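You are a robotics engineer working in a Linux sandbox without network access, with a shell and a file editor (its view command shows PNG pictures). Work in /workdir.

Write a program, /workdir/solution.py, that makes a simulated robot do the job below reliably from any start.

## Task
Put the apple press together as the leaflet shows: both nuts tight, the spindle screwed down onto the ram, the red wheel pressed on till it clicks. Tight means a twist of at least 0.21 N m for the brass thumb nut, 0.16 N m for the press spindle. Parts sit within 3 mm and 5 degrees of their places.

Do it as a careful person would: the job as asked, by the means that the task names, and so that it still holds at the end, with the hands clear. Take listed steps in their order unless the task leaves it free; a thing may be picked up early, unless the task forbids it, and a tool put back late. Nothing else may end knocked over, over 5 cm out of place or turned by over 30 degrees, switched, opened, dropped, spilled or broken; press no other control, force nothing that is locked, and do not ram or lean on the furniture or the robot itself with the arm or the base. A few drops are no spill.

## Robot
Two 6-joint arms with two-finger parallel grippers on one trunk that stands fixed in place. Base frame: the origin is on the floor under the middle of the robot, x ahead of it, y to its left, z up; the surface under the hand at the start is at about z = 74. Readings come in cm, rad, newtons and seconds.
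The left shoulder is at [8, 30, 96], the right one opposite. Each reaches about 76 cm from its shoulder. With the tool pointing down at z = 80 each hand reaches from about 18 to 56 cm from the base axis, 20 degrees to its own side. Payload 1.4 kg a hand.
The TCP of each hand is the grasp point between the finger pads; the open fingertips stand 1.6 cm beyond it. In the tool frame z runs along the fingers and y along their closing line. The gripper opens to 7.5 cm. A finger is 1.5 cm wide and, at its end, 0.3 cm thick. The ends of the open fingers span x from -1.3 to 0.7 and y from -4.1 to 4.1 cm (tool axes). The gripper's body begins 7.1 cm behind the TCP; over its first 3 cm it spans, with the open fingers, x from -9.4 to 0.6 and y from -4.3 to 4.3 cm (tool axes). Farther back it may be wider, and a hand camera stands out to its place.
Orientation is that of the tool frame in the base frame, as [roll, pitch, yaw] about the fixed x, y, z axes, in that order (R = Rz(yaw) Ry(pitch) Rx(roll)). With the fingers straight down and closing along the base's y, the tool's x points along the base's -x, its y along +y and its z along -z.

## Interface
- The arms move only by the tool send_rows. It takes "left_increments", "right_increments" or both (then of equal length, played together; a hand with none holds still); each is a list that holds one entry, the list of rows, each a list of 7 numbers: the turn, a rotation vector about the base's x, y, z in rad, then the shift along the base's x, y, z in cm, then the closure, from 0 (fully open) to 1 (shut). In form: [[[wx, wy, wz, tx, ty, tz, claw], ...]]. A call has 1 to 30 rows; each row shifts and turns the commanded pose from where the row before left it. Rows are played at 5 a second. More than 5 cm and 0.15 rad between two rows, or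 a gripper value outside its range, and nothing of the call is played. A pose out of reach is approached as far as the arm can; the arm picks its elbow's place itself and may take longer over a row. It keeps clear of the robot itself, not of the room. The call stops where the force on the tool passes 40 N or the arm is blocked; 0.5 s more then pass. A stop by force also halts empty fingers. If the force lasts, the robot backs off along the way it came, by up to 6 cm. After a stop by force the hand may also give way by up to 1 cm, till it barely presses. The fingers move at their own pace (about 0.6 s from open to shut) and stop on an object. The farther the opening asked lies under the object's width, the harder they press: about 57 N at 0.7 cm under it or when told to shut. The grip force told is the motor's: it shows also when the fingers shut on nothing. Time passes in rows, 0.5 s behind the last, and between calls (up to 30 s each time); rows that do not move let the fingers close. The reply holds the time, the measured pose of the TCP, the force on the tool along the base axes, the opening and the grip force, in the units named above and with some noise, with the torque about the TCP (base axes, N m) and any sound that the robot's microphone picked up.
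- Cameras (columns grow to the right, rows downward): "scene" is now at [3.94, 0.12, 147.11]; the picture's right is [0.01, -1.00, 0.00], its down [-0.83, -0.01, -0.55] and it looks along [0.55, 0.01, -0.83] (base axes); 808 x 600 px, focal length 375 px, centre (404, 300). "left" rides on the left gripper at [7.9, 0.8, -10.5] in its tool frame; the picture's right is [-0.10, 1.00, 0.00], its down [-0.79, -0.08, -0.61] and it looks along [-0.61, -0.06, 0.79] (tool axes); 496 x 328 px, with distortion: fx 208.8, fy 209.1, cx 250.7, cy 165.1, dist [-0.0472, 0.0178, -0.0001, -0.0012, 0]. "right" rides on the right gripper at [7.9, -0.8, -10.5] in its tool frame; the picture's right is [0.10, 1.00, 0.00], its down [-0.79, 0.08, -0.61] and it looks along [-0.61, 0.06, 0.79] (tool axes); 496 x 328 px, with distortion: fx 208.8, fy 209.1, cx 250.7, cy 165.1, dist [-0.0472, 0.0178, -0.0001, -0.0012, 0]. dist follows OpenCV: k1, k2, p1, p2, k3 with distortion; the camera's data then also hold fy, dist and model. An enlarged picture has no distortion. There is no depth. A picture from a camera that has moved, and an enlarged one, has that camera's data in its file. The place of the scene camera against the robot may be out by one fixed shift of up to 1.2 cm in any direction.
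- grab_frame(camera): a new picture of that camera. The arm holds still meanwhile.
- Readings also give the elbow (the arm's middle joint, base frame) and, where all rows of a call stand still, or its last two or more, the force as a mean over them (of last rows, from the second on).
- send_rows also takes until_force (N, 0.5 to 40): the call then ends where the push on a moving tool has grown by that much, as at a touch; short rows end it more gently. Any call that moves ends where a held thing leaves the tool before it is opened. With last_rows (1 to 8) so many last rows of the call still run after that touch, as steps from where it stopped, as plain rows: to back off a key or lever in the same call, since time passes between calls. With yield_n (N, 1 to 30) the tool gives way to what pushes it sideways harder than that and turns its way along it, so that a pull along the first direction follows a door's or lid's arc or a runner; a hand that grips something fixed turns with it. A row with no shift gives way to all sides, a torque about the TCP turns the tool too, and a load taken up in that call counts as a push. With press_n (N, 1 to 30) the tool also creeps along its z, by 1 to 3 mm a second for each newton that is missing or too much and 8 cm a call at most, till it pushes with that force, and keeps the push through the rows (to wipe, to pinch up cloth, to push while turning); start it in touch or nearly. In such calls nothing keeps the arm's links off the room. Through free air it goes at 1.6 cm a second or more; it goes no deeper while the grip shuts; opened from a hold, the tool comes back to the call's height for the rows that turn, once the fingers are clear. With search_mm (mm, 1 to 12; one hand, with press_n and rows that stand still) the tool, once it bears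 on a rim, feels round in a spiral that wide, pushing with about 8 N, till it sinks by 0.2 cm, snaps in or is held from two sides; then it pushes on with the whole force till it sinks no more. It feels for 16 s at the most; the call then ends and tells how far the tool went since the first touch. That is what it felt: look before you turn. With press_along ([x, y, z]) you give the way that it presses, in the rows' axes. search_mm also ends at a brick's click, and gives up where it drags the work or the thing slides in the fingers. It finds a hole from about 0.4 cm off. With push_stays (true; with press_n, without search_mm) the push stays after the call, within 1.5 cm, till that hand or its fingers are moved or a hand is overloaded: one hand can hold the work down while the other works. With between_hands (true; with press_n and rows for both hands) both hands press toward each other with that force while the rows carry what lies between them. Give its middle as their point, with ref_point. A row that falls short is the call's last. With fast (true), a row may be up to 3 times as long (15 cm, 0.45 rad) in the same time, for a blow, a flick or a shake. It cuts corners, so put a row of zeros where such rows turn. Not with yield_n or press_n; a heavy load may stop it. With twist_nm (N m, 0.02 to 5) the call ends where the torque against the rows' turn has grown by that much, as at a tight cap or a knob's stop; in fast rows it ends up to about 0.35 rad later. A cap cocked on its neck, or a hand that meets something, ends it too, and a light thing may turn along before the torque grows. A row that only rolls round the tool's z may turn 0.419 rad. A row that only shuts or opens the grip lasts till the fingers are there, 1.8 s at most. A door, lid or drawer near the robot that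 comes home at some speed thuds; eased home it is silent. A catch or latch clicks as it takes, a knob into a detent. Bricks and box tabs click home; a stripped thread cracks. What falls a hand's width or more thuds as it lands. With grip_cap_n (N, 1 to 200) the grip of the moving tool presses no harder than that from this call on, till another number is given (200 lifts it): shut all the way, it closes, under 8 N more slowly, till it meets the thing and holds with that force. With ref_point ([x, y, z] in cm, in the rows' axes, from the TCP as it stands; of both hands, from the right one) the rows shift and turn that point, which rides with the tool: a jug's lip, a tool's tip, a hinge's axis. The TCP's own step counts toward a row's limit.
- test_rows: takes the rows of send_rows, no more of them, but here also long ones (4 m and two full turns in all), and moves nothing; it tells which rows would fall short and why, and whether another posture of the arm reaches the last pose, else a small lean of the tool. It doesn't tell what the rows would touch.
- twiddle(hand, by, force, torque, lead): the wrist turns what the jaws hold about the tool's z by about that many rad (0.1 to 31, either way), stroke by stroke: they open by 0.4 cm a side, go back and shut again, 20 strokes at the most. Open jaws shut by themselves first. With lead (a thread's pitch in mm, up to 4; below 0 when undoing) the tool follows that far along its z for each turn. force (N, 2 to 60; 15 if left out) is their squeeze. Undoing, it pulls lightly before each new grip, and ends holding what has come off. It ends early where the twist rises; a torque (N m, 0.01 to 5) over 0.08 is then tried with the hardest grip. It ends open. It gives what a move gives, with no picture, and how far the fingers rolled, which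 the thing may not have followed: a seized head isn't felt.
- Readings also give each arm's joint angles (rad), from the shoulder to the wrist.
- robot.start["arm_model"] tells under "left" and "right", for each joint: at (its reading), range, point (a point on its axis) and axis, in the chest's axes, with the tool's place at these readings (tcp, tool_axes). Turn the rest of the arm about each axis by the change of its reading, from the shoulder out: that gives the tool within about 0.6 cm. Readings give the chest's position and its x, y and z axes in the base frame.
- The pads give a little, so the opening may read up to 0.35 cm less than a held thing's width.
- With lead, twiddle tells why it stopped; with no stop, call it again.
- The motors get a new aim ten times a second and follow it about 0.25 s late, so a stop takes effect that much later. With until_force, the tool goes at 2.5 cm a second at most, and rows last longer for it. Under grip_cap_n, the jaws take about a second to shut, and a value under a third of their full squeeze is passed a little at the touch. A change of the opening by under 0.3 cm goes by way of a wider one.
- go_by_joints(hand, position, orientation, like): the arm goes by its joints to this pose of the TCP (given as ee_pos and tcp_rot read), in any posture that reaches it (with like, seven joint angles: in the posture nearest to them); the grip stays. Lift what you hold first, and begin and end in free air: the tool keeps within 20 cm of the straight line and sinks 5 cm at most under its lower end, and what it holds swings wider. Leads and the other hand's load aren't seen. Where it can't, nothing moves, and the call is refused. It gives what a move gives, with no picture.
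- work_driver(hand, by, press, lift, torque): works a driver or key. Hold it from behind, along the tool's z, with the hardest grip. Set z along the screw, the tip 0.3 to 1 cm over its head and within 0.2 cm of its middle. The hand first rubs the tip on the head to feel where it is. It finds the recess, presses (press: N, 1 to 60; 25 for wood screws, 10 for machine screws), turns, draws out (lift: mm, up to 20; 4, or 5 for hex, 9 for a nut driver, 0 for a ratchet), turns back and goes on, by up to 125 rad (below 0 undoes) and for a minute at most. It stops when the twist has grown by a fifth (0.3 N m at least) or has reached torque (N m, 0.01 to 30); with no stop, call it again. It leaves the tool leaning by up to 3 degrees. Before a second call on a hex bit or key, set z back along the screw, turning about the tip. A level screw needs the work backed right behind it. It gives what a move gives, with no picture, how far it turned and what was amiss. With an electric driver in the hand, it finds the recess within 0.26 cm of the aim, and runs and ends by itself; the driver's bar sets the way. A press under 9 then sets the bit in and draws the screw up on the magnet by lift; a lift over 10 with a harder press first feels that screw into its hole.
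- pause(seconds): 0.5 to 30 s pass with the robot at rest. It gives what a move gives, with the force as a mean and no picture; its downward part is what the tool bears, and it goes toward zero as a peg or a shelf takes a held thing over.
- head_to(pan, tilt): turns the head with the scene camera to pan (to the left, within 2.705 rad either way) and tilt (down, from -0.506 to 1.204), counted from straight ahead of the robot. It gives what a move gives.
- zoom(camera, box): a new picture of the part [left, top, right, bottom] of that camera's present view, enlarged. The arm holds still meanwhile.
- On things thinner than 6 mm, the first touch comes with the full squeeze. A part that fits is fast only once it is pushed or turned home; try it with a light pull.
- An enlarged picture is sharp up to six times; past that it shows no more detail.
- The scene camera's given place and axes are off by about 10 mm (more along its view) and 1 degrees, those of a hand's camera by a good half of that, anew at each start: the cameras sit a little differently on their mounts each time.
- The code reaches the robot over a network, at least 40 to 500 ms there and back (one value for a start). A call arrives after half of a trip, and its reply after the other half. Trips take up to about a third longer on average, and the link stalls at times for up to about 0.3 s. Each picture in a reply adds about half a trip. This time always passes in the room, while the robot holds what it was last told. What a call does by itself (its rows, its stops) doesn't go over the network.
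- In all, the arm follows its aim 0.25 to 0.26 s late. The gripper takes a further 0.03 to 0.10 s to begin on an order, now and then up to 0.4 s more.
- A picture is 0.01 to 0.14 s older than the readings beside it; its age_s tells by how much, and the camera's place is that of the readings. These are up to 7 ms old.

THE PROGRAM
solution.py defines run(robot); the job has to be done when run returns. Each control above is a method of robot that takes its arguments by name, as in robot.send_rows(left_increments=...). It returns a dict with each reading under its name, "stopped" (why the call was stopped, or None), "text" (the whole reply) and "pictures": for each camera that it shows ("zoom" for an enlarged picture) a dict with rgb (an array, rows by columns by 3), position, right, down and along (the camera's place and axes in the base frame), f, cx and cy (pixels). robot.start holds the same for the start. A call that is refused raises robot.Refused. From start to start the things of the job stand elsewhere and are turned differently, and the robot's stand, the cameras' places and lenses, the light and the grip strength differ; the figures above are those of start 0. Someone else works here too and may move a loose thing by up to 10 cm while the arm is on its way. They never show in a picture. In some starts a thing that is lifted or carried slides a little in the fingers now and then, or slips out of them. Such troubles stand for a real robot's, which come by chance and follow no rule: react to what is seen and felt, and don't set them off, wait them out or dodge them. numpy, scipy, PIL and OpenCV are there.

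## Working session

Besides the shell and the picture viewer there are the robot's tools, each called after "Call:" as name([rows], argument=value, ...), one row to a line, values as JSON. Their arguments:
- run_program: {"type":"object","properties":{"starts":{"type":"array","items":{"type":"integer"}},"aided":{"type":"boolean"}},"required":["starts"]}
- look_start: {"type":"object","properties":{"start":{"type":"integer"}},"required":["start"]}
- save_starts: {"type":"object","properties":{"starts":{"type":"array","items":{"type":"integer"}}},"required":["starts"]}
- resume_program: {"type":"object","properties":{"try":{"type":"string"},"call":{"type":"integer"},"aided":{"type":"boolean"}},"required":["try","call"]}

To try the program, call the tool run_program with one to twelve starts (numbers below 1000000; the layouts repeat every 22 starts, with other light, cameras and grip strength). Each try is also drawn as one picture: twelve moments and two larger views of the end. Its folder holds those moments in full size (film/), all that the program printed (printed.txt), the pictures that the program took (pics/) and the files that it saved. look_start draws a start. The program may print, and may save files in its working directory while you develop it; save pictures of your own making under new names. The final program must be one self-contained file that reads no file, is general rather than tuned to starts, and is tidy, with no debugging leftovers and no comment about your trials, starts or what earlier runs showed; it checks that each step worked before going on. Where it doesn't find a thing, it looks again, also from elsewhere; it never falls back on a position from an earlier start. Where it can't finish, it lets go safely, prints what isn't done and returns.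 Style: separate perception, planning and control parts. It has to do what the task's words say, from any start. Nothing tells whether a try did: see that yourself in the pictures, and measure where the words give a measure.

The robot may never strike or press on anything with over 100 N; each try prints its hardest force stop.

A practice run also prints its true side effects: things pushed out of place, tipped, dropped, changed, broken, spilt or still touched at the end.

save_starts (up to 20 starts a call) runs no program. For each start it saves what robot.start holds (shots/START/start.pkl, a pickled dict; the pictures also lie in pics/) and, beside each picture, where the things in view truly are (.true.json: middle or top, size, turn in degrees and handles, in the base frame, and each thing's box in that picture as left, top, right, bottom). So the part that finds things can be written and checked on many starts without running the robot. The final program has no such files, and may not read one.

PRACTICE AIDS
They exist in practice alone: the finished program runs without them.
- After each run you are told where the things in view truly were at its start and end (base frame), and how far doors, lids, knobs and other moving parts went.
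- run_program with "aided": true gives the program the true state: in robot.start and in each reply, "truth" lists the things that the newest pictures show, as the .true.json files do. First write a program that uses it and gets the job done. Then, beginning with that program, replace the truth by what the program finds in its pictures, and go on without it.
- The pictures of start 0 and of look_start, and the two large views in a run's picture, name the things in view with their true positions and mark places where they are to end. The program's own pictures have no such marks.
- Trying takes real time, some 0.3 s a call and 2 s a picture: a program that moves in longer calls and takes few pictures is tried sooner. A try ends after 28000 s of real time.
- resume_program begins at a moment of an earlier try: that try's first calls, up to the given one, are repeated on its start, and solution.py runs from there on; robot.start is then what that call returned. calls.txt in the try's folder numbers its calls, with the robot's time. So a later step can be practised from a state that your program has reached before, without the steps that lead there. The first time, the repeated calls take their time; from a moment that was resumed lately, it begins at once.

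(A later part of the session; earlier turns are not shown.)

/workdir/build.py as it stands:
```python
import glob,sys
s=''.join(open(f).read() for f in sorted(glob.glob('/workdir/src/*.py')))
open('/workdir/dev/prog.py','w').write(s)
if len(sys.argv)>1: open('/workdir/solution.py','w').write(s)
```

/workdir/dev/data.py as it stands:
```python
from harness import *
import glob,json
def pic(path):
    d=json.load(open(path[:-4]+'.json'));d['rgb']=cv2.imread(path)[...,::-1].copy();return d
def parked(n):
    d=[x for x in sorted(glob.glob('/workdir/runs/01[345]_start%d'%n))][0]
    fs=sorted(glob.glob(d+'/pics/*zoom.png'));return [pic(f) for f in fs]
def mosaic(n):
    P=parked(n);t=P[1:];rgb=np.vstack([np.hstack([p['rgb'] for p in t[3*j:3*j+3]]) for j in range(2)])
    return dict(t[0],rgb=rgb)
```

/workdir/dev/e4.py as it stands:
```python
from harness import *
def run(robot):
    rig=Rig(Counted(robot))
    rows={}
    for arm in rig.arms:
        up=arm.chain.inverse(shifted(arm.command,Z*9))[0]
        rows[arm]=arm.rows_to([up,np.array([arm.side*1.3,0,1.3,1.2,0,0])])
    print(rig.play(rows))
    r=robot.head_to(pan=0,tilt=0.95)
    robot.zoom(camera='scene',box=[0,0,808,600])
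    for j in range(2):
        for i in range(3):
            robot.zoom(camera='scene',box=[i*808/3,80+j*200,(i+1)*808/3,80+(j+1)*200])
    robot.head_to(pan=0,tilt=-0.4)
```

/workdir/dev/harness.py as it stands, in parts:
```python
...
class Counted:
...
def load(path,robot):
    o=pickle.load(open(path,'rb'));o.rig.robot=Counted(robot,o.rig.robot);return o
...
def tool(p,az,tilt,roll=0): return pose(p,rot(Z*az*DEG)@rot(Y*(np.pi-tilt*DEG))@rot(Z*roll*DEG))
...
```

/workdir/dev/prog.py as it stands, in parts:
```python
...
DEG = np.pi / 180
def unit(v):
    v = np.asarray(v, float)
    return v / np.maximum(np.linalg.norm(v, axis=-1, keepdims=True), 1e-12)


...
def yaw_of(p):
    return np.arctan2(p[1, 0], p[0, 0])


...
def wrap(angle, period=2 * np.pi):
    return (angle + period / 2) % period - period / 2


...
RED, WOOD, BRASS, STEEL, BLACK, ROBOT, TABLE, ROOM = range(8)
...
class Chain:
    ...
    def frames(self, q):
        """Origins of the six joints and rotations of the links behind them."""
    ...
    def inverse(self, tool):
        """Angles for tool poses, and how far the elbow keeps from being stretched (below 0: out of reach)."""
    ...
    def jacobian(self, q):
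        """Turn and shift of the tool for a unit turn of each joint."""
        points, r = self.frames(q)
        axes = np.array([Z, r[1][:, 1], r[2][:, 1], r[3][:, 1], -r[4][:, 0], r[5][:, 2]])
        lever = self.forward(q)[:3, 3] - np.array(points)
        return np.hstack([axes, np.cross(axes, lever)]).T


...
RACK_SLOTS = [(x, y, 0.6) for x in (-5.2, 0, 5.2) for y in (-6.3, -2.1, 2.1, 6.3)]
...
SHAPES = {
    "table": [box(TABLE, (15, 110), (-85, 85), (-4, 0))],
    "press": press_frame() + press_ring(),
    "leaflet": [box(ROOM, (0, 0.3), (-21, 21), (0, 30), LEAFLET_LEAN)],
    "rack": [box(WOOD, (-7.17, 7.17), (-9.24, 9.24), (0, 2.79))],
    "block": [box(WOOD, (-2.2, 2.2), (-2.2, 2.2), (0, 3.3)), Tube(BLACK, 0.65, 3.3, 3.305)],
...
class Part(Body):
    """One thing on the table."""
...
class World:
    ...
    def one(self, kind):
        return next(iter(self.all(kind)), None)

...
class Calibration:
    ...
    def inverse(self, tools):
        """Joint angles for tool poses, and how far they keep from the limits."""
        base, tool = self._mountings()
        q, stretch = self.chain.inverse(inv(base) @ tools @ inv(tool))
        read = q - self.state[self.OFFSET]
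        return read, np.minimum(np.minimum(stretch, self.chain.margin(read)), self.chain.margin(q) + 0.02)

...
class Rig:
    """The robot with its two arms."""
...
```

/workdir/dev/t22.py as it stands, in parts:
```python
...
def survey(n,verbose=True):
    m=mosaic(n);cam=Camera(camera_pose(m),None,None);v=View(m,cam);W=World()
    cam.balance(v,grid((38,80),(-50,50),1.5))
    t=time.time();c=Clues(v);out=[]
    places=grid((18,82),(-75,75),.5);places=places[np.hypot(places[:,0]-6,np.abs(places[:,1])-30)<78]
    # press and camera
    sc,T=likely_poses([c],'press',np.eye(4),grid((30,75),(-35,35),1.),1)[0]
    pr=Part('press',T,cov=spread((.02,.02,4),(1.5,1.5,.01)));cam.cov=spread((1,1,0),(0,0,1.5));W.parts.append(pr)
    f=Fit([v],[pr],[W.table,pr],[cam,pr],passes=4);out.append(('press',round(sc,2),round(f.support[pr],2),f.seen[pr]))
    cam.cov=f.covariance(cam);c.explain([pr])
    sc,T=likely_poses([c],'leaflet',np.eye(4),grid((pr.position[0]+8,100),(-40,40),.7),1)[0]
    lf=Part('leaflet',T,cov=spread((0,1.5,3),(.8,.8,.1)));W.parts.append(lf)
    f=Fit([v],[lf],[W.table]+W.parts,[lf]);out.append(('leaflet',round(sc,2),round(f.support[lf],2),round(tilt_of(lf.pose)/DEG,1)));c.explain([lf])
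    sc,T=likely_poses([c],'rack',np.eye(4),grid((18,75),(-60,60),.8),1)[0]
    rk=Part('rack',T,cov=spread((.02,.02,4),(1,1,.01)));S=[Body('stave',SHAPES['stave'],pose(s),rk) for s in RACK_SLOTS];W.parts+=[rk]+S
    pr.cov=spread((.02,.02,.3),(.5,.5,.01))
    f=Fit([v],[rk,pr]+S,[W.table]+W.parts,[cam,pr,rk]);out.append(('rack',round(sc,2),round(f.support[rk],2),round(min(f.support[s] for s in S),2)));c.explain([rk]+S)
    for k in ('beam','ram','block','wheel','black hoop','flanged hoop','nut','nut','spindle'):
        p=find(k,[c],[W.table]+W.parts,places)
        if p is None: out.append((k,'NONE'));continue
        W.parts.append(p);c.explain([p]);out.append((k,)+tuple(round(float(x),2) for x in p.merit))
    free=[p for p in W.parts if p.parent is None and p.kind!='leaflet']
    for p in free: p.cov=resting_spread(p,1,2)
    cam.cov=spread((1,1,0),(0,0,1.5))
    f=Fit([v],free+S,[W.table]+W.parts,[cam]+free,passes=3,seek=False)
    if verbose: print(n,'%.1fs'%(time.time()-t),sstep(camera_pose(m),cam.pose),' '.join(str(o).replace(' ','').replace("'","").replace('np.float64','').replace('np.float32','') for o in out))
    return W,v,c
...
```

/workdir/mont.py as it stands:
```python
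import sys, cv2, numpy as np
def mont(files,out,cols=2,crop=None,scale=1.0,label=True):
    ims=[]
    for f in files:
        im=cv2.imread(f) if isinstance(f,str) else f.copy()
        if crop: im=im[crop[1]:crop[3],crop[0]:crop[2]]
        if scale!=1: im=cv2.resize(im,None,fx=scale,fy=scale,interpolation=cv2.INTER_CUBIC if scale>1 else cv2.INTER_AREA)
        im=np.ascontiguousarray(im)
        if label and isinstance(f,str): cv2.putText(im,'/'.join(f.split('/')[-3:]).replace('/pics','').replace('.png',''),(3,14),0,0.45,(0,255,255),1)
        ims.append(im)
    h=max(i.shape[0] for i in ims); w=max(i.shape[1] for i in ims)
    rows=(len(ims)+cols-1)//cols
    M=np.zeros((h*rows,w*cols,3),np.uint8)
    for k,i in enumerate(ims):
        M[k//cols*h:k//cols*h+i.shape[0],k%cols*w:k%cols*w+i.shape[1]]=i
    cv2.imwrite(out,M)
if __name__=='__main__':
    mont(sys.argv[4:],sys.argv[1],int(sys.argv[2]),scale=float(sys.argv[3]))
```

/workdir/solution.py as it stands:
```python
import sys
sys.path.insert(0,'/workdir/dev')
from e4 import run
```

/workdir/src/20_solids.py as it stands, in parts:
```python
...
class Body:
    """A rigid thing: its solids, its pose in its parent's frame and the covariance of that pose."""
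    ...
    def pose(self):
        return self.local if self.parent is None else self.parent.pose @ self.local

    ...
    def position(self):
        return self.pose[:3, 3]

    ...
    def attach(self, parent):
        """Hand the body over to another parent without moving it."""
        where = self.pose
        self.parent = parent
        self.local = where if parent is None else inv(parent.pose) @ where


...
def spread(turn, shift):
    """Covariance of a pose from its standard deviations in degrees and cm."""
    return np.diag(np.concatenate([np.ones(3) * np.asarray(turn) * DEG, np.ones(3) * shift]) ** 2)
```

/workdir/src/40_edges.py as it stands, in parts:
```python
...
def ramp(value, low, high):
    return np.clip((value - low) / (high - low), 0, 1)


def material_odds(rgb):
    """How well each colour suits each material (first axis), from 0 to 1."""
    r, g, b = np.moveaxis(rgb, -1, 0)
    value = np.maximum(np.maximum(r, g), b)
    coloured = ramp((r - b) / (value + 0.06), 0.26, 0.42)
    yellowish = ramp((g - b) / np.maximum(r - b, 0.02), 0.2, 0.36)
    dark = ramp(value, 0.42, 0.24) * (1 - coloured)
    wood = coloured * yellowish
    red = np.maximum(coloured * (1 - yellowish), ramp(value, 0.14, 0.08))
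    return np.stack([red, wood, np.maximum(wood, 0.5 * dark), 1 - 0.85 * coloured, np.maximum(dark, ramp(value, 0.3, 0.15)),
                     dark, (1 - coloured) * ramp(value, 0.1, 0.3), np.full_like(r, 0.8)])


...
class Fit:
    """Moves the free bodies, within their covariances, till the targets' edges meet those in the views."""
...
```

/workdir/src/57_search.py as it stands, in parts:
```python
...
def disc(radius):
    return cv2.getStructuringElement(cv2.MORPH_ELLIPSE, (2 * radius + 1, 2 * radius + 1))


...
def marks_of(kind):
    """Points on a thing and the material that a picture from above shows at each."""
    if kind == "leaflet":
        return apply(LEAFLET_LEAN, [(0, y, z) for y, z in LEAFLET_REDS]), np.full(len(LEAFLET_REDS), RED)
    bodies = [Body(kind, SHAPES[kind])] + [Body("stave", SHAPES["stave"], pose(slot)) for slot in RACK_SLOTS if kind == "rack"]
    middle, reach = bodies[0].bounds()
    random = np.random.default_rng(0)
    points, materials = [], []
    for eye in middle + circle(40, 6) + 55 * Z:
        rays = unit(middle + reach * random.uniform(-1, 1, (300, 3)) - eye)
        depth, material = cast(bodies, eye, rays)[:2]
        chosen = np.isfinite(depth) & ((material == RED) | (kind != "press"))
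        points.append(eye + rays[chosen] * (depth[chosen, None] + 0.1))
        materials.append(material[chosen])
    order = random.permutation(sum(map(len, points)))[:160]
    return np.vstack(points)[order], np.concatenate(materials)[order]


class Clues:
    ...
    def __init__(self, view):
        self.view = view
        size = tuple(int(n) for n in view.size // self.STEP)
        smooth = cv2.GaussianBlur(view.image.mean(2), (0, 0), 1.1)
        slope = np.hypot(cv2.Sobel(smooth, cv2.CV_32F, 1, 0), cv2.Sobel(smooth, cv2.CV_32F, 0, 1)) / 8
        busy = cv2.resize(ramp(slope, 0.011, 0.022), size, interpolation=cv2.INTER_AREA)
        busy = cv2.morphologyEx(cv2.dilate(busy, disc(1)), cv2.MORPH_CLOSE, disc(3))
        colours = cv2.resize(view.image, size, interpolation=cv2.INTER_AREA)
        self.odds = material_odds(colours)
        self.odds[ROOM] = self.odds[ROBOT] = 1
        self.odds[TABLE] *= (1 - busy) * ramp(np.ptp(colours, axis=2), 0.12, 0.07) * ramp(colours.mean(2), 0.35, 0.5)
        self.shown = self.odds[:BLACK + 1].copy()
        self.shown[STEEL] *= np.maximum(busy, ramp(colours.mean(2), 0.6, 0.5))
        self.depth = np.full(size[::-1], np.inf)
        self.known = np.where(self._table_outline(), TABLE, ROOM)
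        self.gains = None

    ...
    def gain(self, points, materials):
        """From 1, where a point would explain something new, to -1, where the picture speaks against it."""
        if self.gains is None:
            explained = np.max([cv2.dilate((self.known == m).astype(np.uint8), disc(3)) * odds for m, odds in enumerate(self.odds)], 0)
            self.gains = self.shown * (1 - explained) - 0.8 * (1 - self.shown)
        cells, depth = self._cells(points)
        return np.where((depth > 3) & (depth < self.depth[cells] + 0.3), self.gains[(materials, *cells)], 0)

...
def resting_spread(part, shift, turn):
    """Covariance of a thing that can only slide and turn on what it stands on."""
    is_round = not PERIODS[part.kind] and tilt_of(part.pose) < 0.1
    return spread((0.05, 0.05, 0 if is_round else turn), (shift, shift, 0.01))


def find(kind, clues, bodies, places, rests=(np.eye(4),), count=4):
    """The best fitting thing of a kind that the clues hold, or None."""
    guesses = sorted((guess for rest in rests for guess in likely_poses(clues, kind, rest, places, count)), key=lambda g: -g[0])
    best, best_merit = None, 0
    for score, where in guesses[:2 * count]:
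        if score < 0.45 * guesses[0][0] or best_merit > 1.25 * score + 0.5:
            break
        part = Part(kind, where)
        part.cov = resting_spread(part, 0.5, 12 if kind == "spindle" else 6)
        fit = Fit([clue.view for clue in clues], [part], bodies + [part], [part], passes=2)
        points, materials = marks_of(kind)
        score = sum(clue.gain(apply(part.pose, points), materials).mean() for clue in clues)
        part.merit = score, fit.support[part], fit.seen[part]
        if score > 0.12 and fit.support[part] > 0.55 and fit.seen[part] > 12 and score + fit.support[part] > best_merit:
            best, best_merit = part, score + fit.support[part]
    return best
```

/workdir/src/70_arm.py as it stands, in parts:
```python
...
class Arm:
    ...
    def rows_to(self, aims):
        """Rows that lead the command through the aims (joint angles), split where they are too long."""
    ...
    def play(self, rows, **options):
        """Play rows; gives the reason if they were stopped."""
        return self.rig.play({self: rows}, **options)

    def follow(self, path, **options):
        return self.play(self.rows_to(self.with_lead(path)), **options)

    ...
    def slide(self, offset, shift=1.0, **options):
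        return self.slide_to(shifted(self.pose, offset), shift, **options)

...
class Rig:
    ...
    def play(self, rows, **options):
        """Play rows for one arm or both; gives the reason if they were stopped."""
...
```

View /workdir/v/a.png

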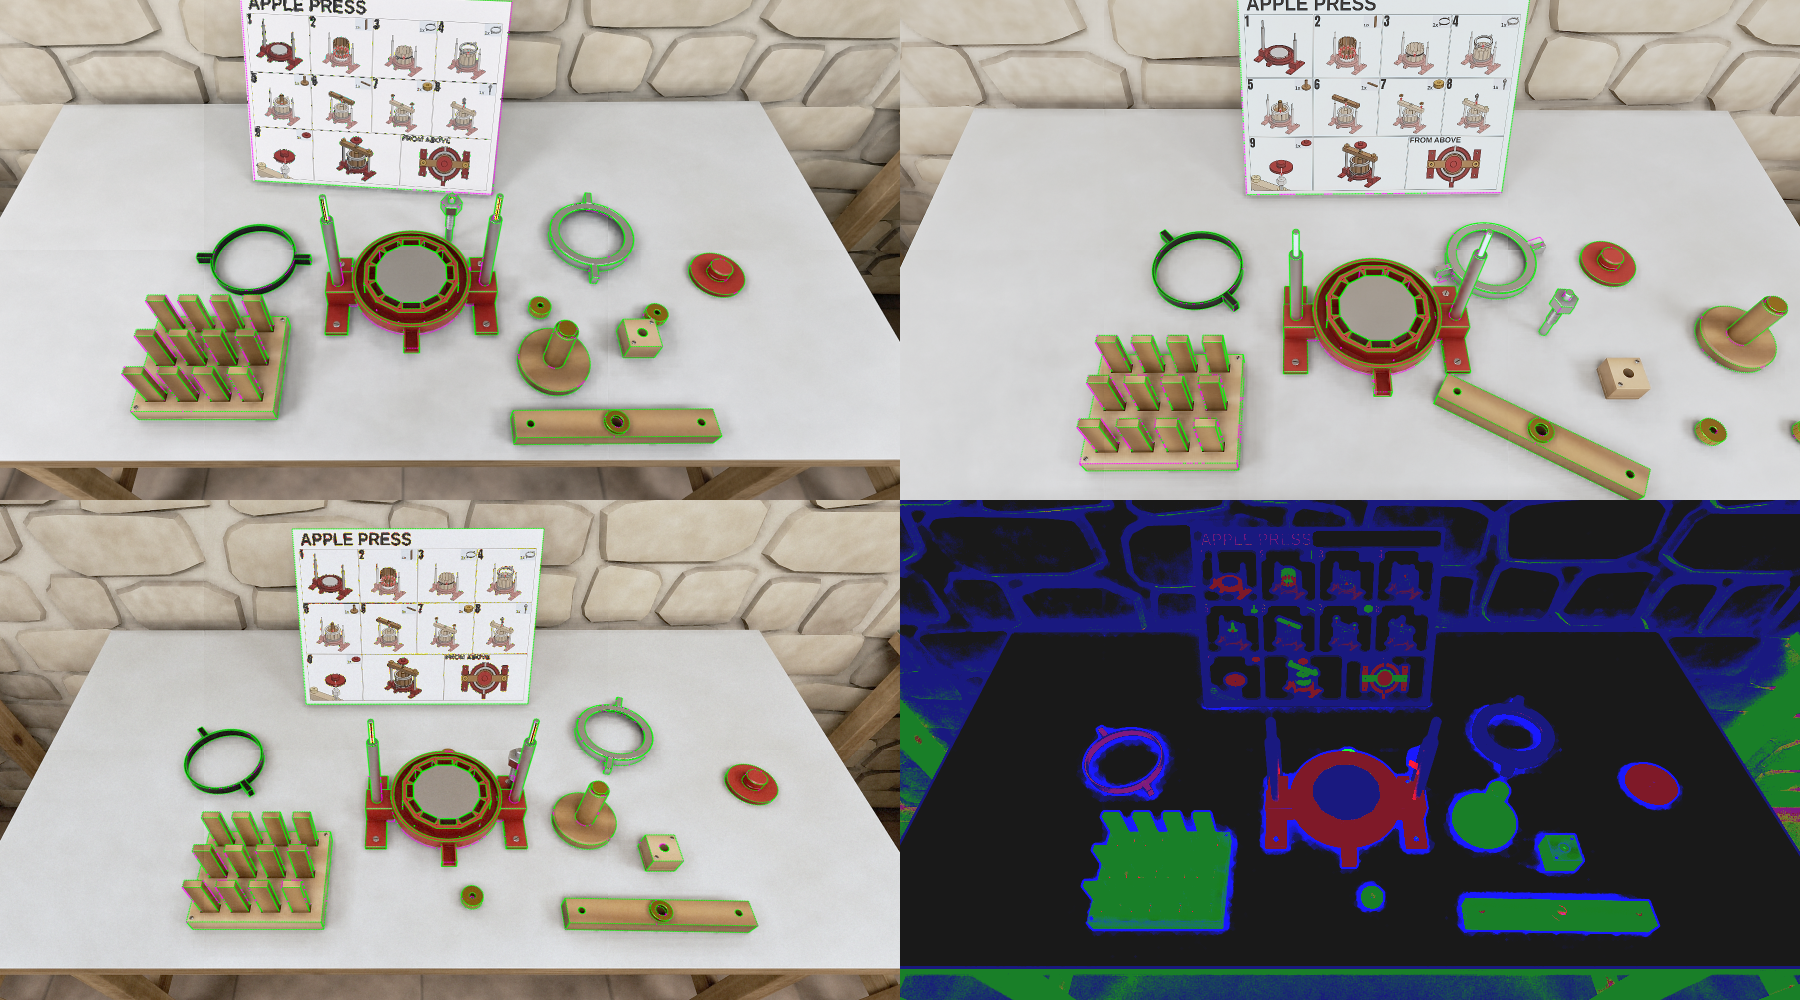

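```bash
cd /workdir; python3 - <<'E'
p='src/40_edges.py';s=open(p).read()
s=s.replace("ramp((r - b) / (value + 0.06), 0.26, 0.42)","ramp((r - b) / (value + 0.06), 0.15, 0.3)")
open(p,'w').write(s)
p='src/57_search.py';s=open(p).read()
s=s.replace('''        rays = unit(middle + reach * random.uniform(-1, 1, (300, 3)) - eye)
''','''        aims = middle + reach * random.uniform(-1, 1, (300, 3))
        if "hoop" in kind:
            aims[:20] = [random.uniform(lug.low, lug.high) for lug in SHAPES[kind][1:3] * 10]
        rays = unit(aims - eye)
''')
s=s.replace('''            self.gains = self.shown * (1 - explained) - 0.8 * (1 - self.shown)
''','''            standing = np.isfinite(self.depth).astype(np.uint8)
            explained = np.maximum(explained, (cv2.dilate(standing, disc(6)) - standing) * self.grey)
            self.gains = self.shown * (1 - explained) - 0.8 * (1 - self.shown)
''')
s=s.replace('''        self.odds[TABLE] *= (1 - busy)''','''        self.grey = self.odds[TABLE].copy()
        self.odds[TABLE] *= (1 - busy)''')
s=s.replace('''part.cov = resting_spread(part, 0.5, 12 if kind == "spindle" else 6)''','''part.cov = resting_spread(part, 0.5, 12 if kind == "spindle" else 7)''')
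open(p,'w').write(s)
p='dev/t22.py';s=open(p).read()
s=s.replace('''    for p in free: p.cov=resting_spread(p,1,2)
    cam.cov=spread((1,1,0),(0,0,1.5))
    f=Fit([v],free+S,[W.table]+W.parts,[cam]+free,passes=3,seek=False)
''','''    for rnd in range(2):
        for p in free: p.cov=resting_spread(p,1,2)
        cam.cov=spread((1,1,0),(0,0,1.5))
        f=Fit([v],free+S,[W.table]+W.parts,[cam]+free,passes=2,seek=False)
        weak=[p for p in free if f.support[p]<.9]
        if rnd or not weak: break
        for p in weak:
            p.cov=resting_spread(p,.5,4);Fit([v],[p]+[s for s in S if s.parent is p],[W.table]+W.parts,[p],passes=2)
    out=[o for o in out if o[1]=='NONE' or o[1]<.7]+[('weak',p.kind,round(f.support[p],2)) for p in free if f.support[p]<.9]
    P=W.one('press').position;out.append(('rack-press',(rk.position-P).round(2).tolist()[:2],round(wrap(yaw_of(rk.pose)-yaw_of(pr.pose),np.pi)/DEG,1)))
    out.append(('far',[(p.kind[:5],round(np.hypot(p.position[0]-6,abs(p.position[1])-30),1)) for p in free if np.hypot(p.position[0]-6,abs(p.position[1])-30)>66]))
''').replace("for k in ('beam'","for k in ('beam'").replace("S=[Body('stave',SHAPES['stave'],pose(s),rk) for s in RACK_SLOTS];","S=[Part('stave',rk.pose@pose(s)) for s in RACK_SLOTS];[s.attach(rk) for s in S];")
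open(p,'w').write(s)
E
python3 build.py; cd dev; (python3 t22.py 0 1 2 3 4 5 6 7 8 9 > /tmp/a.txt & python3 t22.py 10 11 12 13 14 15 16 17 18 19 > /tmp/b.txt; wait); cat /tmp/a.txt /tmp/b.txt
```

```text
0 8.4s turn [ 0.5 -0.  -0. ] shift [ 0.   -0.   -2.09] (rack-press,[-12.54,27.07],(-0.1)) (far,[])
1 7.5s turn [0.6 1.1 0. ] shift [ 0.   -0.    0.74] (rack-press,[-12.58,27.04],(-0.1)) (far,[(nut,(68.3))])
2 7.6s turn [-0.7  0.5  0. ] shift [ 0.   -0.   -1.12] (rack-press,[-13.46,26.6],(-0.0)) (far,[(wheel,(67.9))])
3 7.8s turn [-0.1  0.1  0. ] shift [ 0.   -0.   -0.63] (rack-press,[-12.55,27.05],(-0.1)) (far,[(wheel,(71.5))])
4 8.3s turn [-0.6  0.3  0. ] shift [ 0.   -0.   -0.49] (weak,blackhoop,0.88) (rack-press,[-12.33,27.16],(-0.0)) (far,[(nut,(69.5))])
5 7.7s turn [-0.6  1.1  0. ] shift [ 0.   -0.   -0.24] (rack-press,[-12.78,26.95],(-0.0)) (far,[])
6 8.0s turn [ 0.2 -1.  -0. ] shift [ 0.   -0.   -1.23] (nut,NONE) (spindle,NONE) (rack-press,[-12.57,27.04],(-0.1)) (far,[])
7 7.6s turn [0.3 0.7 0. ] shift [ 0.  -0.  -0.7] (weak,blackhoop,0.89) (rack-press,[-12.64,27.01],(-0.1)) (far,[])
8 7.7s turn [ 0.1 -0.6 -0. ] shift [ 0.   -0.   -2.24] (weak,blackhoop,0.78) (rack-press,[-12.83,26.94],(-0.0)) (far,[(wheel,(67.7))])
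9 8.3s turn [1.4 0.9 0. ] shift [ 0.   -0.    0.68] (spindle,0.52,0.85,79.0) (weak,blackhoop,0.89) (rack-press,[-12.97,26.86],(-0.1)) (far,[])
10 8.4s turn [0.5 0.8 0. ] shift [-0.   -0.    1.51] (rack-press,[-12.31,27.16],(-0.0)) (far,[])
11 8.1s turn [ 0.6 -0.6 -0. ] shift [-0.   -0.   -0.65] (weak,blackhoop,0.89) (rack-press,[-12.22,27.2],(-0.1)) (far,[(black,(67.0))])
12 10.1s turn [-0.2  0.6  0. ] shift [ 0.   -0.   -0.52] (spindle,0.64,0.94,93.0) (weak,nut,0.88) (rack-press,[-12.43,27.11],(-0.1)) (far,[])
13 8.0s turn [-0.2 -0.2  0. ] shift [ 0.   -0.   -0.55] (rack-press,[-12.47,27.1],(-0.1)) (far,[(nut,(70.5))])
14 6.9s turn [0.3 0.6 0. ] shift [ 0.   -0.   -0.77] (rack-press,[-12.59,27.03],(-0.0)) (far,[])
15 8.6s turn [ 1.5  0.9 -0. ] shift [ 0.   -0.   -0.28] (weak,blackhoop,0.89) (rack-press,[-12.51,27.07],(-0.1)) (far,[(black,(69.0))])
16 7.6s turn [ 0.1 -0.2 -0. ] shift [ 0.   -0.    1.26] (weak,blackhoop,0.88) (rack-press,[-12.63,27.03],(0.0)) (far,[(wheel,(67.9))])
17 7.4s turn [ 0.6  0.8 -0. ] shift [ 0.   -0.   -0.46] (rack-press,[-12.78,26.95],(-0.1)) (far,[(spind,(68.4))])
18 7.8s turn [ 0.9  0.  -0. ] shift [-0.   -0.    0.28] (nut,0.61,1.0,24.0) (weak,blackhoop,0.88) (rack-press,[-12.48,27.09],(-0.0)) (far,[])
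19 7.8s turn [-0.3  0.1  0. ] shift [ 0.   -0.   -1.22] (flangedhoop,0.67,0.97,384.0) (rack-press,[-12.35,27.15],(0.0)) (far,[])
```

```bash
cd /workdir; cat > dev/e5.py <<'E'
from harness import *
def run(robot):
    rig=Rig(Counted(robot));arm=rig.left
    arm.slide(Z*10,3)
    q0=arm.calibration.inverse(tool((56,10,104),-20,45))[0];arm.follow(np.linspace(arm.q,q0,12)[1:])
    hold=[[0]*7]
    for k,big in ((3,.12),(4,.12),(0,.12),(1,.25),(2,.2)):
        q=arm.chain.inverse(arm.command)[0]
        aims=[q+np.eye(6)[k]*a*DEG for a in (1,2,2.5,3)];arm.play(arm.rows_to(aims)+hold);q=aims[-1]
        J=arm.chain.jacobian(arm.read)[3:,k];p0=arm.reading[:3,3].copy();out=[];lead0=(q-arm.read)[k]/DEG
        for st in [0]+[.05]*8+[-big]*11+[.4*big*10]+[0]:
            q=q+np.eye(6)[k]*st*DEG;arm.play(arm.rows_to([q])+hold)
            out.append((arm.reading[:3,3]-p0)@J/(J@J)/DEG)
        print(k,'lead0 %.2f'%lead0,'lead1 %.2f'%((q-arm.read)[k]/DEG),np.array(out))
    print(rig.text)
E
sed -i 's/from e4/from e5/' solution.py
```

```text
(no output)
```

Call:
run_program(starts=[0,7])

```text
start 0: the program ran to its end; ended at 144 s after 117 calls; force stops 0; side effects: none; picture: runs/016_start0/film.png
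truly, at the start (base frame, cm): oak stave middle [34.3, 33.3, 79.6], turned -90.0 degrees; oak stave middle [34.3, 29.1, 79.6], turned -90.0 degrees; oak stave middle [34.3, 24.9, 79.6], turned -90.0 degrees; oak stave middle [34.3, 20.7, 79.6], turned -90.0 degrees; oak stave middle [39.5, 33.3, 79.6], turned -90.0 degrees; oak stave middle [39.5, 29.1, 79.6], turned -90.0 degrees; oak stave middle [39.5, 24.9, 79.6], turned -90.0 degrees; oak stave middle [39.5, 20.7, 79.6], turned -90.0 degrees; oak stave middle [44.7, 33.3, 79.6], turned -90.0 degrees; oak stave middle [44.7, 29.1, 79.6], turned -90.0 degrees; oak stave middle [44.7, 24.9, 79.6], turned -90.0 degrees; oak stave middle [44.7, 20.7, 79.6], turned -90.0 degrees; black hoop middle [58.7, 24.9, 74.8], turned 89.0 degrees; flanged hoop middle [63.2, -29.2, 74.8], turned 173.0 degrees; pressing ram middle [40.4, -19.7, 78.9], turned 99.0 degrees; cross beam middle [30.8, -25.8, 75.6], turned -90.0 degrees
truly, at the end (base frame, cm): oak stave middle [34.3, 33.3, 79.6], turned -90.0 degrees; oak stave middle [34.3, 29.1, 79.6], turned -90.0 degrees; oak stave middle [34.3, 24.9, 79.6], turned -90.0 degrees; oak stave middle [34.3, 20.7, 79.6], turned -90.0 degrees; oak stave middle [39.5, 33.3, 79.6], turned -90.0 degrees; oak stave middle [39.5, 29.1, 79.6], turned -90.0 degrees; oak stave middle [39.5, 24.9, 79.6], turned -90.0 degrees; oak stave middle [39.5, 20.7, 79.6], turned -90.0 degrees; oak stave middle [44.7, 33.3, 79.6], turned -90.0 degrees; oak stave middle [44.7, 29.1, 79.6], turned -90.0 degrees; oak stave middle [44.7, 24.9, 79.6], turned -90.0 degrees; oak stave middle [44.7, 20.7, 79.6], turned -90.0 degrees; black hoop middle [58.7, 24.9, 74.8], turned 89.0 degrees; flanged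 hoop middle [63.2, -29.2, 74.8], turned 173.0 degrees; pressing ram middle [40.4, -19.7, 78.9], turned 99.0 degrees; cross beam middle [30.8, -25.8, 75.6], turned -90.0 degrees
3 lead0 0.61 lead1 -0.18 [-0.01 -0.01 -0.01 -0.02 -0.02  0.04  0.06  0.91  0.89  0.65  0.31  0.31  0.3   0.31  0.31  0.3  -0.12 -0.13 -0.13 -0.99 -0.03 -0.  ]
4 lead0 0.21 lead1 0.46 [-0.   -0.   -0.   -0.02 -0.05 -0.05 -0.02 -0.02 -0.02 -0.02 -0.1  -0.12 -0.09 -0.12 -0.2  -0.2  -0.26 -0.29 -0.32 -0.91 -0.48 -0.52]
0 lead0 0.38 lead1 0.29 [ 0.03  0.1   0.11  0.11  0.22  0.23  0.24  0.31  0.37  0.36  0.31  0.26  0.17  0.12  0.03 -0.01 -0.08 -0.19 -0.3  -0.46 -0.32 -0.32]
1 lead0 0.77 lead1 0.06 [ 0.    0.    0.02  0.02  0.04  0.04  0.05  0.06  0.09  0.15  0.16  0.12  0.13  0.06  0.07 -0.02 -0.02 -0.08 -0.38 -0.78 -0.7  -0.66]
2 lead0 0.15 lead1 0.05 [ 0.01  0.02  0.04  0.05  0.42  0.42  0.46  0.46  0.46  0.47  0.52  0.52  0.08  0.09 -0.18 -0.45 -0.65 -0.7  -0.87 -1.05 -1.02 -1.  ]
time_s: 144.0
left_ee_pos: [56.07, 12.88, 100.41]
left_tcp_rot: [3.093, 0.681, 2.833]
left_ft_force: [4.5, -2.2, 3.1]
left_mean force: [4.2, -1.63, 2.01]
left_wrist_torque: [0.0, 0.03, -0.02]
left_width: 7.49
left_gripper_force: 0.1
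left_joint angles: [0.351, 0.572, 0.0, 1.093, 0.798, 1.646, 0.033]
left_elbow: [21.29, 24.39, 118.2]
right_ee_pos: [39.81, -30.02, 88.52]
right_tcp_rot: [-3.133, 0.009, -3.131]
right_ft_force: [-0.3, 0.0, 0.4]
right_mean force: [0.27, 0.01, -0.01]
right_wrist_torque: [0.0, -0.01, 0.03]
right_width: 7.49
right_gripper_force: 0.1
right_joint angles: [0.003, 0.463, 0.0, 1.63, 1.038, 1.58, -0.007]
right_elbow: [19.8, -29.9, 119.61]
left joints allow a turn about the tool's z of: [2.094, -2.094]
chest position: [-0.02, -0.01, 96.0]
chest axes: [[1.0, 0.0, 0.0], [0.0, 1.0, 0.0], [0.0, 0.0, 1.0]]
head pan, tilt: [0.014, 0.986]

start 7: the program ran to its end; ended at 137 s after 117 calls; force stops 0; side effects: none; picture: runs/016_start7/film.png
truly, at the start (base frame, cm): oak stave middle [34.3, 33.3, 79.6], turned -90.0 degrees; oak stave middle [34.3, 29.1, 79.6], turned -90.0 degrees; oak stave middle [34.3, 24.9, 79.6], turned -90.0 degrees; oak stave middle [34.3, 20.7, 79.6], turned -90.0 degrees; oak stave middle [39.5, 33.3, 79.6], turned -90.0 degrees; oak stave middle [39.5, 29.1, 79.6], turned -90.0 degrees; oak stave middle [39.5, 24.9, 79.6], turned -90.0 degrees; oak stave middle [39.5, 20.7, 79.6], turned -90.0 degrees; oak stave middle [44.7, 33.3, 79.6], turned -90.0 degrees; oak stave middle [44.7, 29.1, 79.6], turned -90.0 degrees; oak stave middle [44.7, 24.9, 79.6], turned -90.0 degrees; oak stave middle [44.7, 20.7, 79.6], turned -90.0 degrees; black hoop middle [66.8, 29.8, 74.8], turned -12.0 degrees; flanged hoop middle [49.1, -22.5, 74.8], turned 168.0 degrees; pressing ram middle [38.1, 1.8, 78.9], turned 63.0 degrees; cross beam middle [34.8, -26.6, 75.6], turned -88.0 degrees
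truly, at the end (base frame, cm): oak stave middle [34.3, 33.3, 79.6], turned -90.0 degrees; oak stave middle [34.3, 29.1, 79.6], turned -90.0 degrees; oak stave middle [34.3, 24.9, 79.6], turned -90.0 degrees; oak stave middle [34.3, 20.7, 79.6], turned -90.0 degrees; oak stave middle [39.5, 33.3, 79.6], turned -90.0 degrees; oak stave middle [39.5, 29.1, 79.6], turned -90.0 degrees; oak stave middle [39.5, 24.9, 79.6], turned -90.0 degrees; oak stave middle [39.5, 20.7, 79.6], turned -90.0 degrees; oak stave middle [44.7, 33.3, 79.6], turned -90.0 degrees; oak stave middle [44.7, 29.1, 79.6], turned -90.0 degrees; oak stave middle [44.7, 24.9, 79.6], turned -90.0 degrees; oak stave middle [44.7, 20.7, 79.6], turned -90.0 degrees; black hoop middle [66.8, 29.8, 74.8], turned -12.0 degrees; flanged hoop middle [49.1, -22.5, 74.8], turned 168.0 degrees; pressing ram middle [38.1, 1.8, 78.9], turned 63.0 degrees; cross beam middle [34.8, -26.6, 75.6], turned -88.0 degrees
3 lead0 0.79 lead1 0.12 [-0.01 -0.02 -0.02 -0.02  0.   -0.   -0.01  0.79  0.79  0.77  0.41  0.43  0.43  0.43  0.4  -0.28 -0.25 -0.25 -0.27 -0.26 -0.28 -0.28]
4 lead0 0.49 lead1 0.21 [-0.   -0.02 -0.02 -0.02  0.21  0.17  0.24  0.24  0.24  0.24  0.13  0.24  0.13  0.05  0.05  0.01 -0.02 -0.02  0.05 -0.13 -0.01  0.01]
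0 lead0 0.25 lead1 0.03 [ 0.01  0.02  0.11  0.16  0.16  0.2   0.21  0.38  0.39  0.36  0.31  0.28  0.2   0.17  0.11  0.08 -0.04 -0.18 -0.29 -0.45 -0.31 -0.2 ]
1 lead0 1.43 lead1 0.23 [ 0.01  0.1   0.22  0.56  0.6   0.58  0.6   0.6   0.61  0.61  0.46  0.4   0.39  0.36  0.35  0.33  0.28 -0.02 -0.02 -0.44 -0.31 -0.33]
2 lead0 -0.14 lead1 -0.62 [ 0.02  0.03  0.04  0.81  0.93  0.95  0.95  1.19  1.18  1.01  0.71  0.73  0.45  0.05  0.04 -0.04 -0.14 -0.32 -0.55 -0.88 -0.5  -0.46]
time_s: 136.7
left_ee_pos: [55.97, 12.9, 100.16]
left_tcp_rot: [3.095, 0.677, 2.834]
left_ft_force: [4.7, -1.2, 1.3]
left_mean force: [4.8, -1.79, 2.09]
left_wrist_torque: [0.0, 0.04, 0.0]
left_width: 7.51
left_gripper_force: 0.0
left_joint angles: [0.351, 0.569, 0.0, 1.105, 0.791, 1.644, 0.033]
left_elbow: [21.29, 24.39, 118.2]
right_ee_pos: [39.74, -29.7, 88.38]
right_tcp_rot: [3.133, 0.004, -3.13]
right_ft_force: [-1.0, -0.8, 0.6]
right_mean force: [-0.06, 0.05, 0.11]
right_wrist_torque: [0.0, 0.05, 0.03]
right_width: 7.51
right_gripper_force: 0.0
right_joint angles: [0.005, 0.468, 0.0, 1.63, 1.04, 1.562, -0.005]
right_elbow: [19.9, -29.89, 119.61]
left joints allow a turn about the tool's z of: [2.094, -2.094]
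chest position: [0.01, 0.01, 96.0]
chest axes: [[1.0, 0.0, 0.0], [0.0, 1.0, 0.0], [0.0, 0.0, 1.0]]
head pan, tilt: [-0.143, 1.108]
```

```bash
cd /workdir; cat > dev/e5.py <<'E'
from harness import *
def run(robot):
    rig=Rig(Counted(robot));arm=rig.left;log=[]
    arm.slide(Z*10,3)
    q0=arm.calibration.inverse(tool((56,10,104),-20,45))[0];arm.follow(np.linspace(arm.q,q0,12)[1:])
    hold=[[0]*7]
    def rec(tag):
        r=rig.robot.last;log.append((tag,arm.chain.inverse(arm.command)[0],arm.read.copy(),arm.reading.copy(),np.array(r['left_joint angles']),np.array(r['left_elbow'])))
    for k in (3,1):
        q=arm.chain.inverse(arm.command)[0]
        aims=[q+np.eye(6)[k]*a*DEG for a in (1,2,2.5,3)];arm.play(arm.rows_to(aims)+hold);q=aims[-1];rec('pre%d'%k)
        for st in [0,0]+[.07]*14+[0,0]+[-.15]*16+[0,0]:
            q=q+np.eye(6)[k]*st*DEG;arm.play(arm.rows_to([q])+hold);rec('%d %+.2f'%(k,st))
    pickle.dump((log,arm.chain),open('log.pkl','wb'))
E
cat > dev/t23.py <<'E'
from harness import *
import glob
log,ch=pickle.load(open(sorted(glob.glob('/workdir/runs/*/log.pkl'))[-1],'rb'))
for tag,c,r,T,ja,el in log:
    if tag[:3]=='pre': c0,r0,T0=c,r,T
    print(tag,'lead',((c-r)/DEG)[:5],'dp',T[:3,3]-T0[:3,3],'dq',((r-r0)/DEG)[1:4],'elb',el-ch.frames(c)[0][2])
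E
```

```text
(no output)
```

Call:
resume_program(try="016_start0", call=0)

```text
refused: call: 1 to 117 in that try
```

```bash
cd /workdir/dev; python3 t23.py
```

```text
Traceback (most recent call last):
  File "/workdir/dev/t23.py", line 3, in <module>
    log,ch=pickle.load(open(sorted(glob.glob('/workdir/runs/*/log.pkl'))[-1],'rb'))
                            ~~~~~~~~~~~~~~~~~~~~~~~~~~~~~~~~~~~~~~~~~~~~^^^^
IndexError: list index out of range
```

Call:
resume_program(try="016_start0", call=1)

```text
start 0: the program crashed; ended at 2 s after 0 calls; force stops 0; side effects: none; picture: runs/017_start0/film.png
truly, at the start (base frame, cm): oak stave middle [34.3, 33.3, 79.6], turned -90.0 degrees; oak stave middle [34.3, 29.1, 79.6], turned -90.0 degrees; oak stave middle [34.3, 24.9, 79.6], turned -90.0 degrees; oak stave middle [34.3, 20.7, 79.6], turned -90.0 degrees; oak stave middle [39.5, 33.3, 79.6], turned -90.0 degrees; oak stave middle [39.5, 29.1, 79.6], turned -90.0 degrees; oak stave middle [39.5, 24.9, 79.6], turned -90.0 degrees; oak stave middle [39.5, 20.7, 79.6], turned -90.0 degrees; oak stave middle [44.7, 33.3, 79.6], turned -90.0 degrees; oak stave middle [44.7, 29.1, 79.6], turned -90.0 degrees; oak stave middle [44.7, 24.9, 79.6], turned -90.0 degrees; oak stave middle [44.7, 20.7, 79.6], turned -90.0 degrees; black hoop middle [58.7, 24.9, 74.8], turned 89.0 degrees; flanged hoop middle [63.2, -29.2, 74.8], turned 173.0 degrees; pressing ram middle [40.4, -19.7, 78.9], turned 99.0 degrees; cross beam middle [30.8, -25.8, 75.6], turned -90.0 degrees
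truly, at the end (base frame, cm): oak stave middle [34.3, 33.3, 79.6], turned -90.0 degrees; oak stave middle [34.3, 29.1, 79.6], turned -90.0 degrees; oak stave middle [34.3, 24.9, 79.6], turned -90.0 degrees; oak stave middle [34.3, 20.7, 79.6], turned -90.0 degrees; oak stave middle [39.5, 33.3, 79.6], turned -90.0 degrees; oak stave middle [39.5, 29.1, 79.6], turned -90.0 degrees; oak stave middle [39.5, 24.9, 79.6], turned -90.0 degrees; oak stave middle [39.5, 20.7, 79.6], turned -90.0 degrees; oak stave middle [44.7, 33.3, 79.6], turned -90.0 degrees; oak stave middle [44.7, 29.1, 79.6], turned -90.0 degrees; oak stave middle [44.7, 24.9, 79.6], turned -90.0 degrees; oak stave middle [44.7, 20.7, 79.6], turned -90.0 degrees; black hoop middle [58.7, 24.9, 74.8], turned 89.0 degrees; flanged hoop middle [63.2, -29.2, 74.8], turned 173.0 degrees; pressing ram middle [40.4, -19.7, 78.9], turned 99.0 degrees; cross beam middle [30.8, -25.8, 75.6], turned -90.0 degrees
Traceback (most recent call last):
  File "/workdir/dev/e5.py", line 3, in run
    rig=Rig(Counted(robot));arm=rig.left;log=[]
  File "/workdir/dev/prog.py", line 1206, in __init__
    self.arms = self.left, self.right = [Arm(self, name, robot.start) for name in ("left", "right")]
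                                         ~~~^^^^^^^^^^^^^^^^^^^^^^^^^
  File "/workdir/dev/prog.py", line 1073, in __init__
    self.mount = inv(self.command) @ camera_pose(start["pictures"][name])
                                                 ~~~~~~~~~~~~~~~~~^^^^^^
KeyError: 'left'
```

```bash
cd /workdir/dev; python3 t23.py
```

```text
Traceback (most recent call last):
  File "/workdir/dev/t23.py", line 3, in <module>
    log,ch=pickle.load(open(sorted(glob.glob('/workdir/runs/*/log.pkl'))[-1],'rb'))
                            ~~~~~~~~~~~~~~~~~~~~~~~~~~~~~~~~~~~~~~~~~~~~^^^^
IndexError: list index out of range
```

```bash
cd /workdir; sed -i "s/    rig=Rig(Counted(robot));arm=rig.left;log=\[\]/    robot.start=dict(pickle.load(open('\/workdir\/shots\/0\/start.pkl','rb')),**{k:v for k,v in robot.start.items() if k!='pictures'});rig=Rig(Counted(robot));arm=rig.left;log=[]/; s/    arm.slide(Z\*10,3)//" dev/e5.py
```

```text
(no output)
```

Call:
resume_program(try="016_start0", call=1)

```text
start 0: the program ran to its end; ended at 94 s after 75 calls; force stops 0; side effects: none; picture: runs/018_start0/film.png
truly, at the start (base frame, cm): oak stave middle [34.3, 33.3, 79.6], turned -90.0 degrees; oak stave middle [34.3, 29.1, 79.6], turned -90.0 degrees; oak stave middle [34.3, 24.9, 79.6], turned -90.0 degrees; oak stave middle [34.3, 20.7, 79.6], turned -90.0 degrees; oak stave middle [39.5, 33.3, 79.6], turned -90.0 degrees; oak stave middle [39.5, 29.1, 79.6], turned -90.0 degrees; oak stave middle [39.5, 24.9, 79.6], turned -90.0 degrees; oak stave middle [39.5, 20.7, 79.6], turned -90.0 degrees; oak stave middle [44.7, 33.3, 79.6], turned -90.0 degrees; oak stave middle [44.7, 29.1, 79.6], turned -90.0 degrees; oak stave middle [44.7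, 24.9, 79.6], turned -90.0 degrees; oak stave middle [44.7, 20.7, 79.6], turned -90.0 degrees; black hoop middle [58.7, 24.9, 74.8], turned 89.0 degrees; flanged hoop middle [63.2, -29.2, 74.8], turned 173.0 degrees; pressing ram middle [40.4, -19.7, 78.9], turned 99.0 degrees; cross beam middle [30.8, -25.8, 75.6], turned -90.0 degrees
truly, at the end (base frame, cm): oak stave middle [34.3, 33.3, 79.6], turned -90.0 degrees; oak stave middle [34.3, 29.1, 79.6], turned -90.0 degrees; oak stave middle [34.3, 24.9, 79.6], turned -90.0 degrees; oak stave middle [34.3, 20.7, 79.6], turned -90.0 degrees; oak stave middle [39.5, 33.3, 79.6], turned -90.0 degrees; oak stave middle [39.5, 29.1, 79.6], turned -90.0 degrees; oak stave middle [39.5, 24.9, 79.6], turned -90.0 degrees; oak stave middle [39.5, 20.7, 79.6], turned -90.0 degrees; oak stave middle [44.7, 33.3, 79.6], turned -90.0 degrees; oak stave middle [44.7, 29.1, 79.6], turned -90.0 degrees; oak stave middle [44.7, 24.9, 79.6], turned -90.0 degrees; oak stave middle [44.7, 20.7, 79.6], turned -90.0 degrees; black hoop middle [58.7, 24.9, 74.8], turned 89.0 degrees; flanged hoop middle [63.2, -29.2, 74.8], turned 173.0 degrees; pressing ram middle [40.4, -19.7, 78.9], turned 99.0 degrees; cross beam middle [30.8, -25.8, 75.6], turned -90.0 degrees
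```

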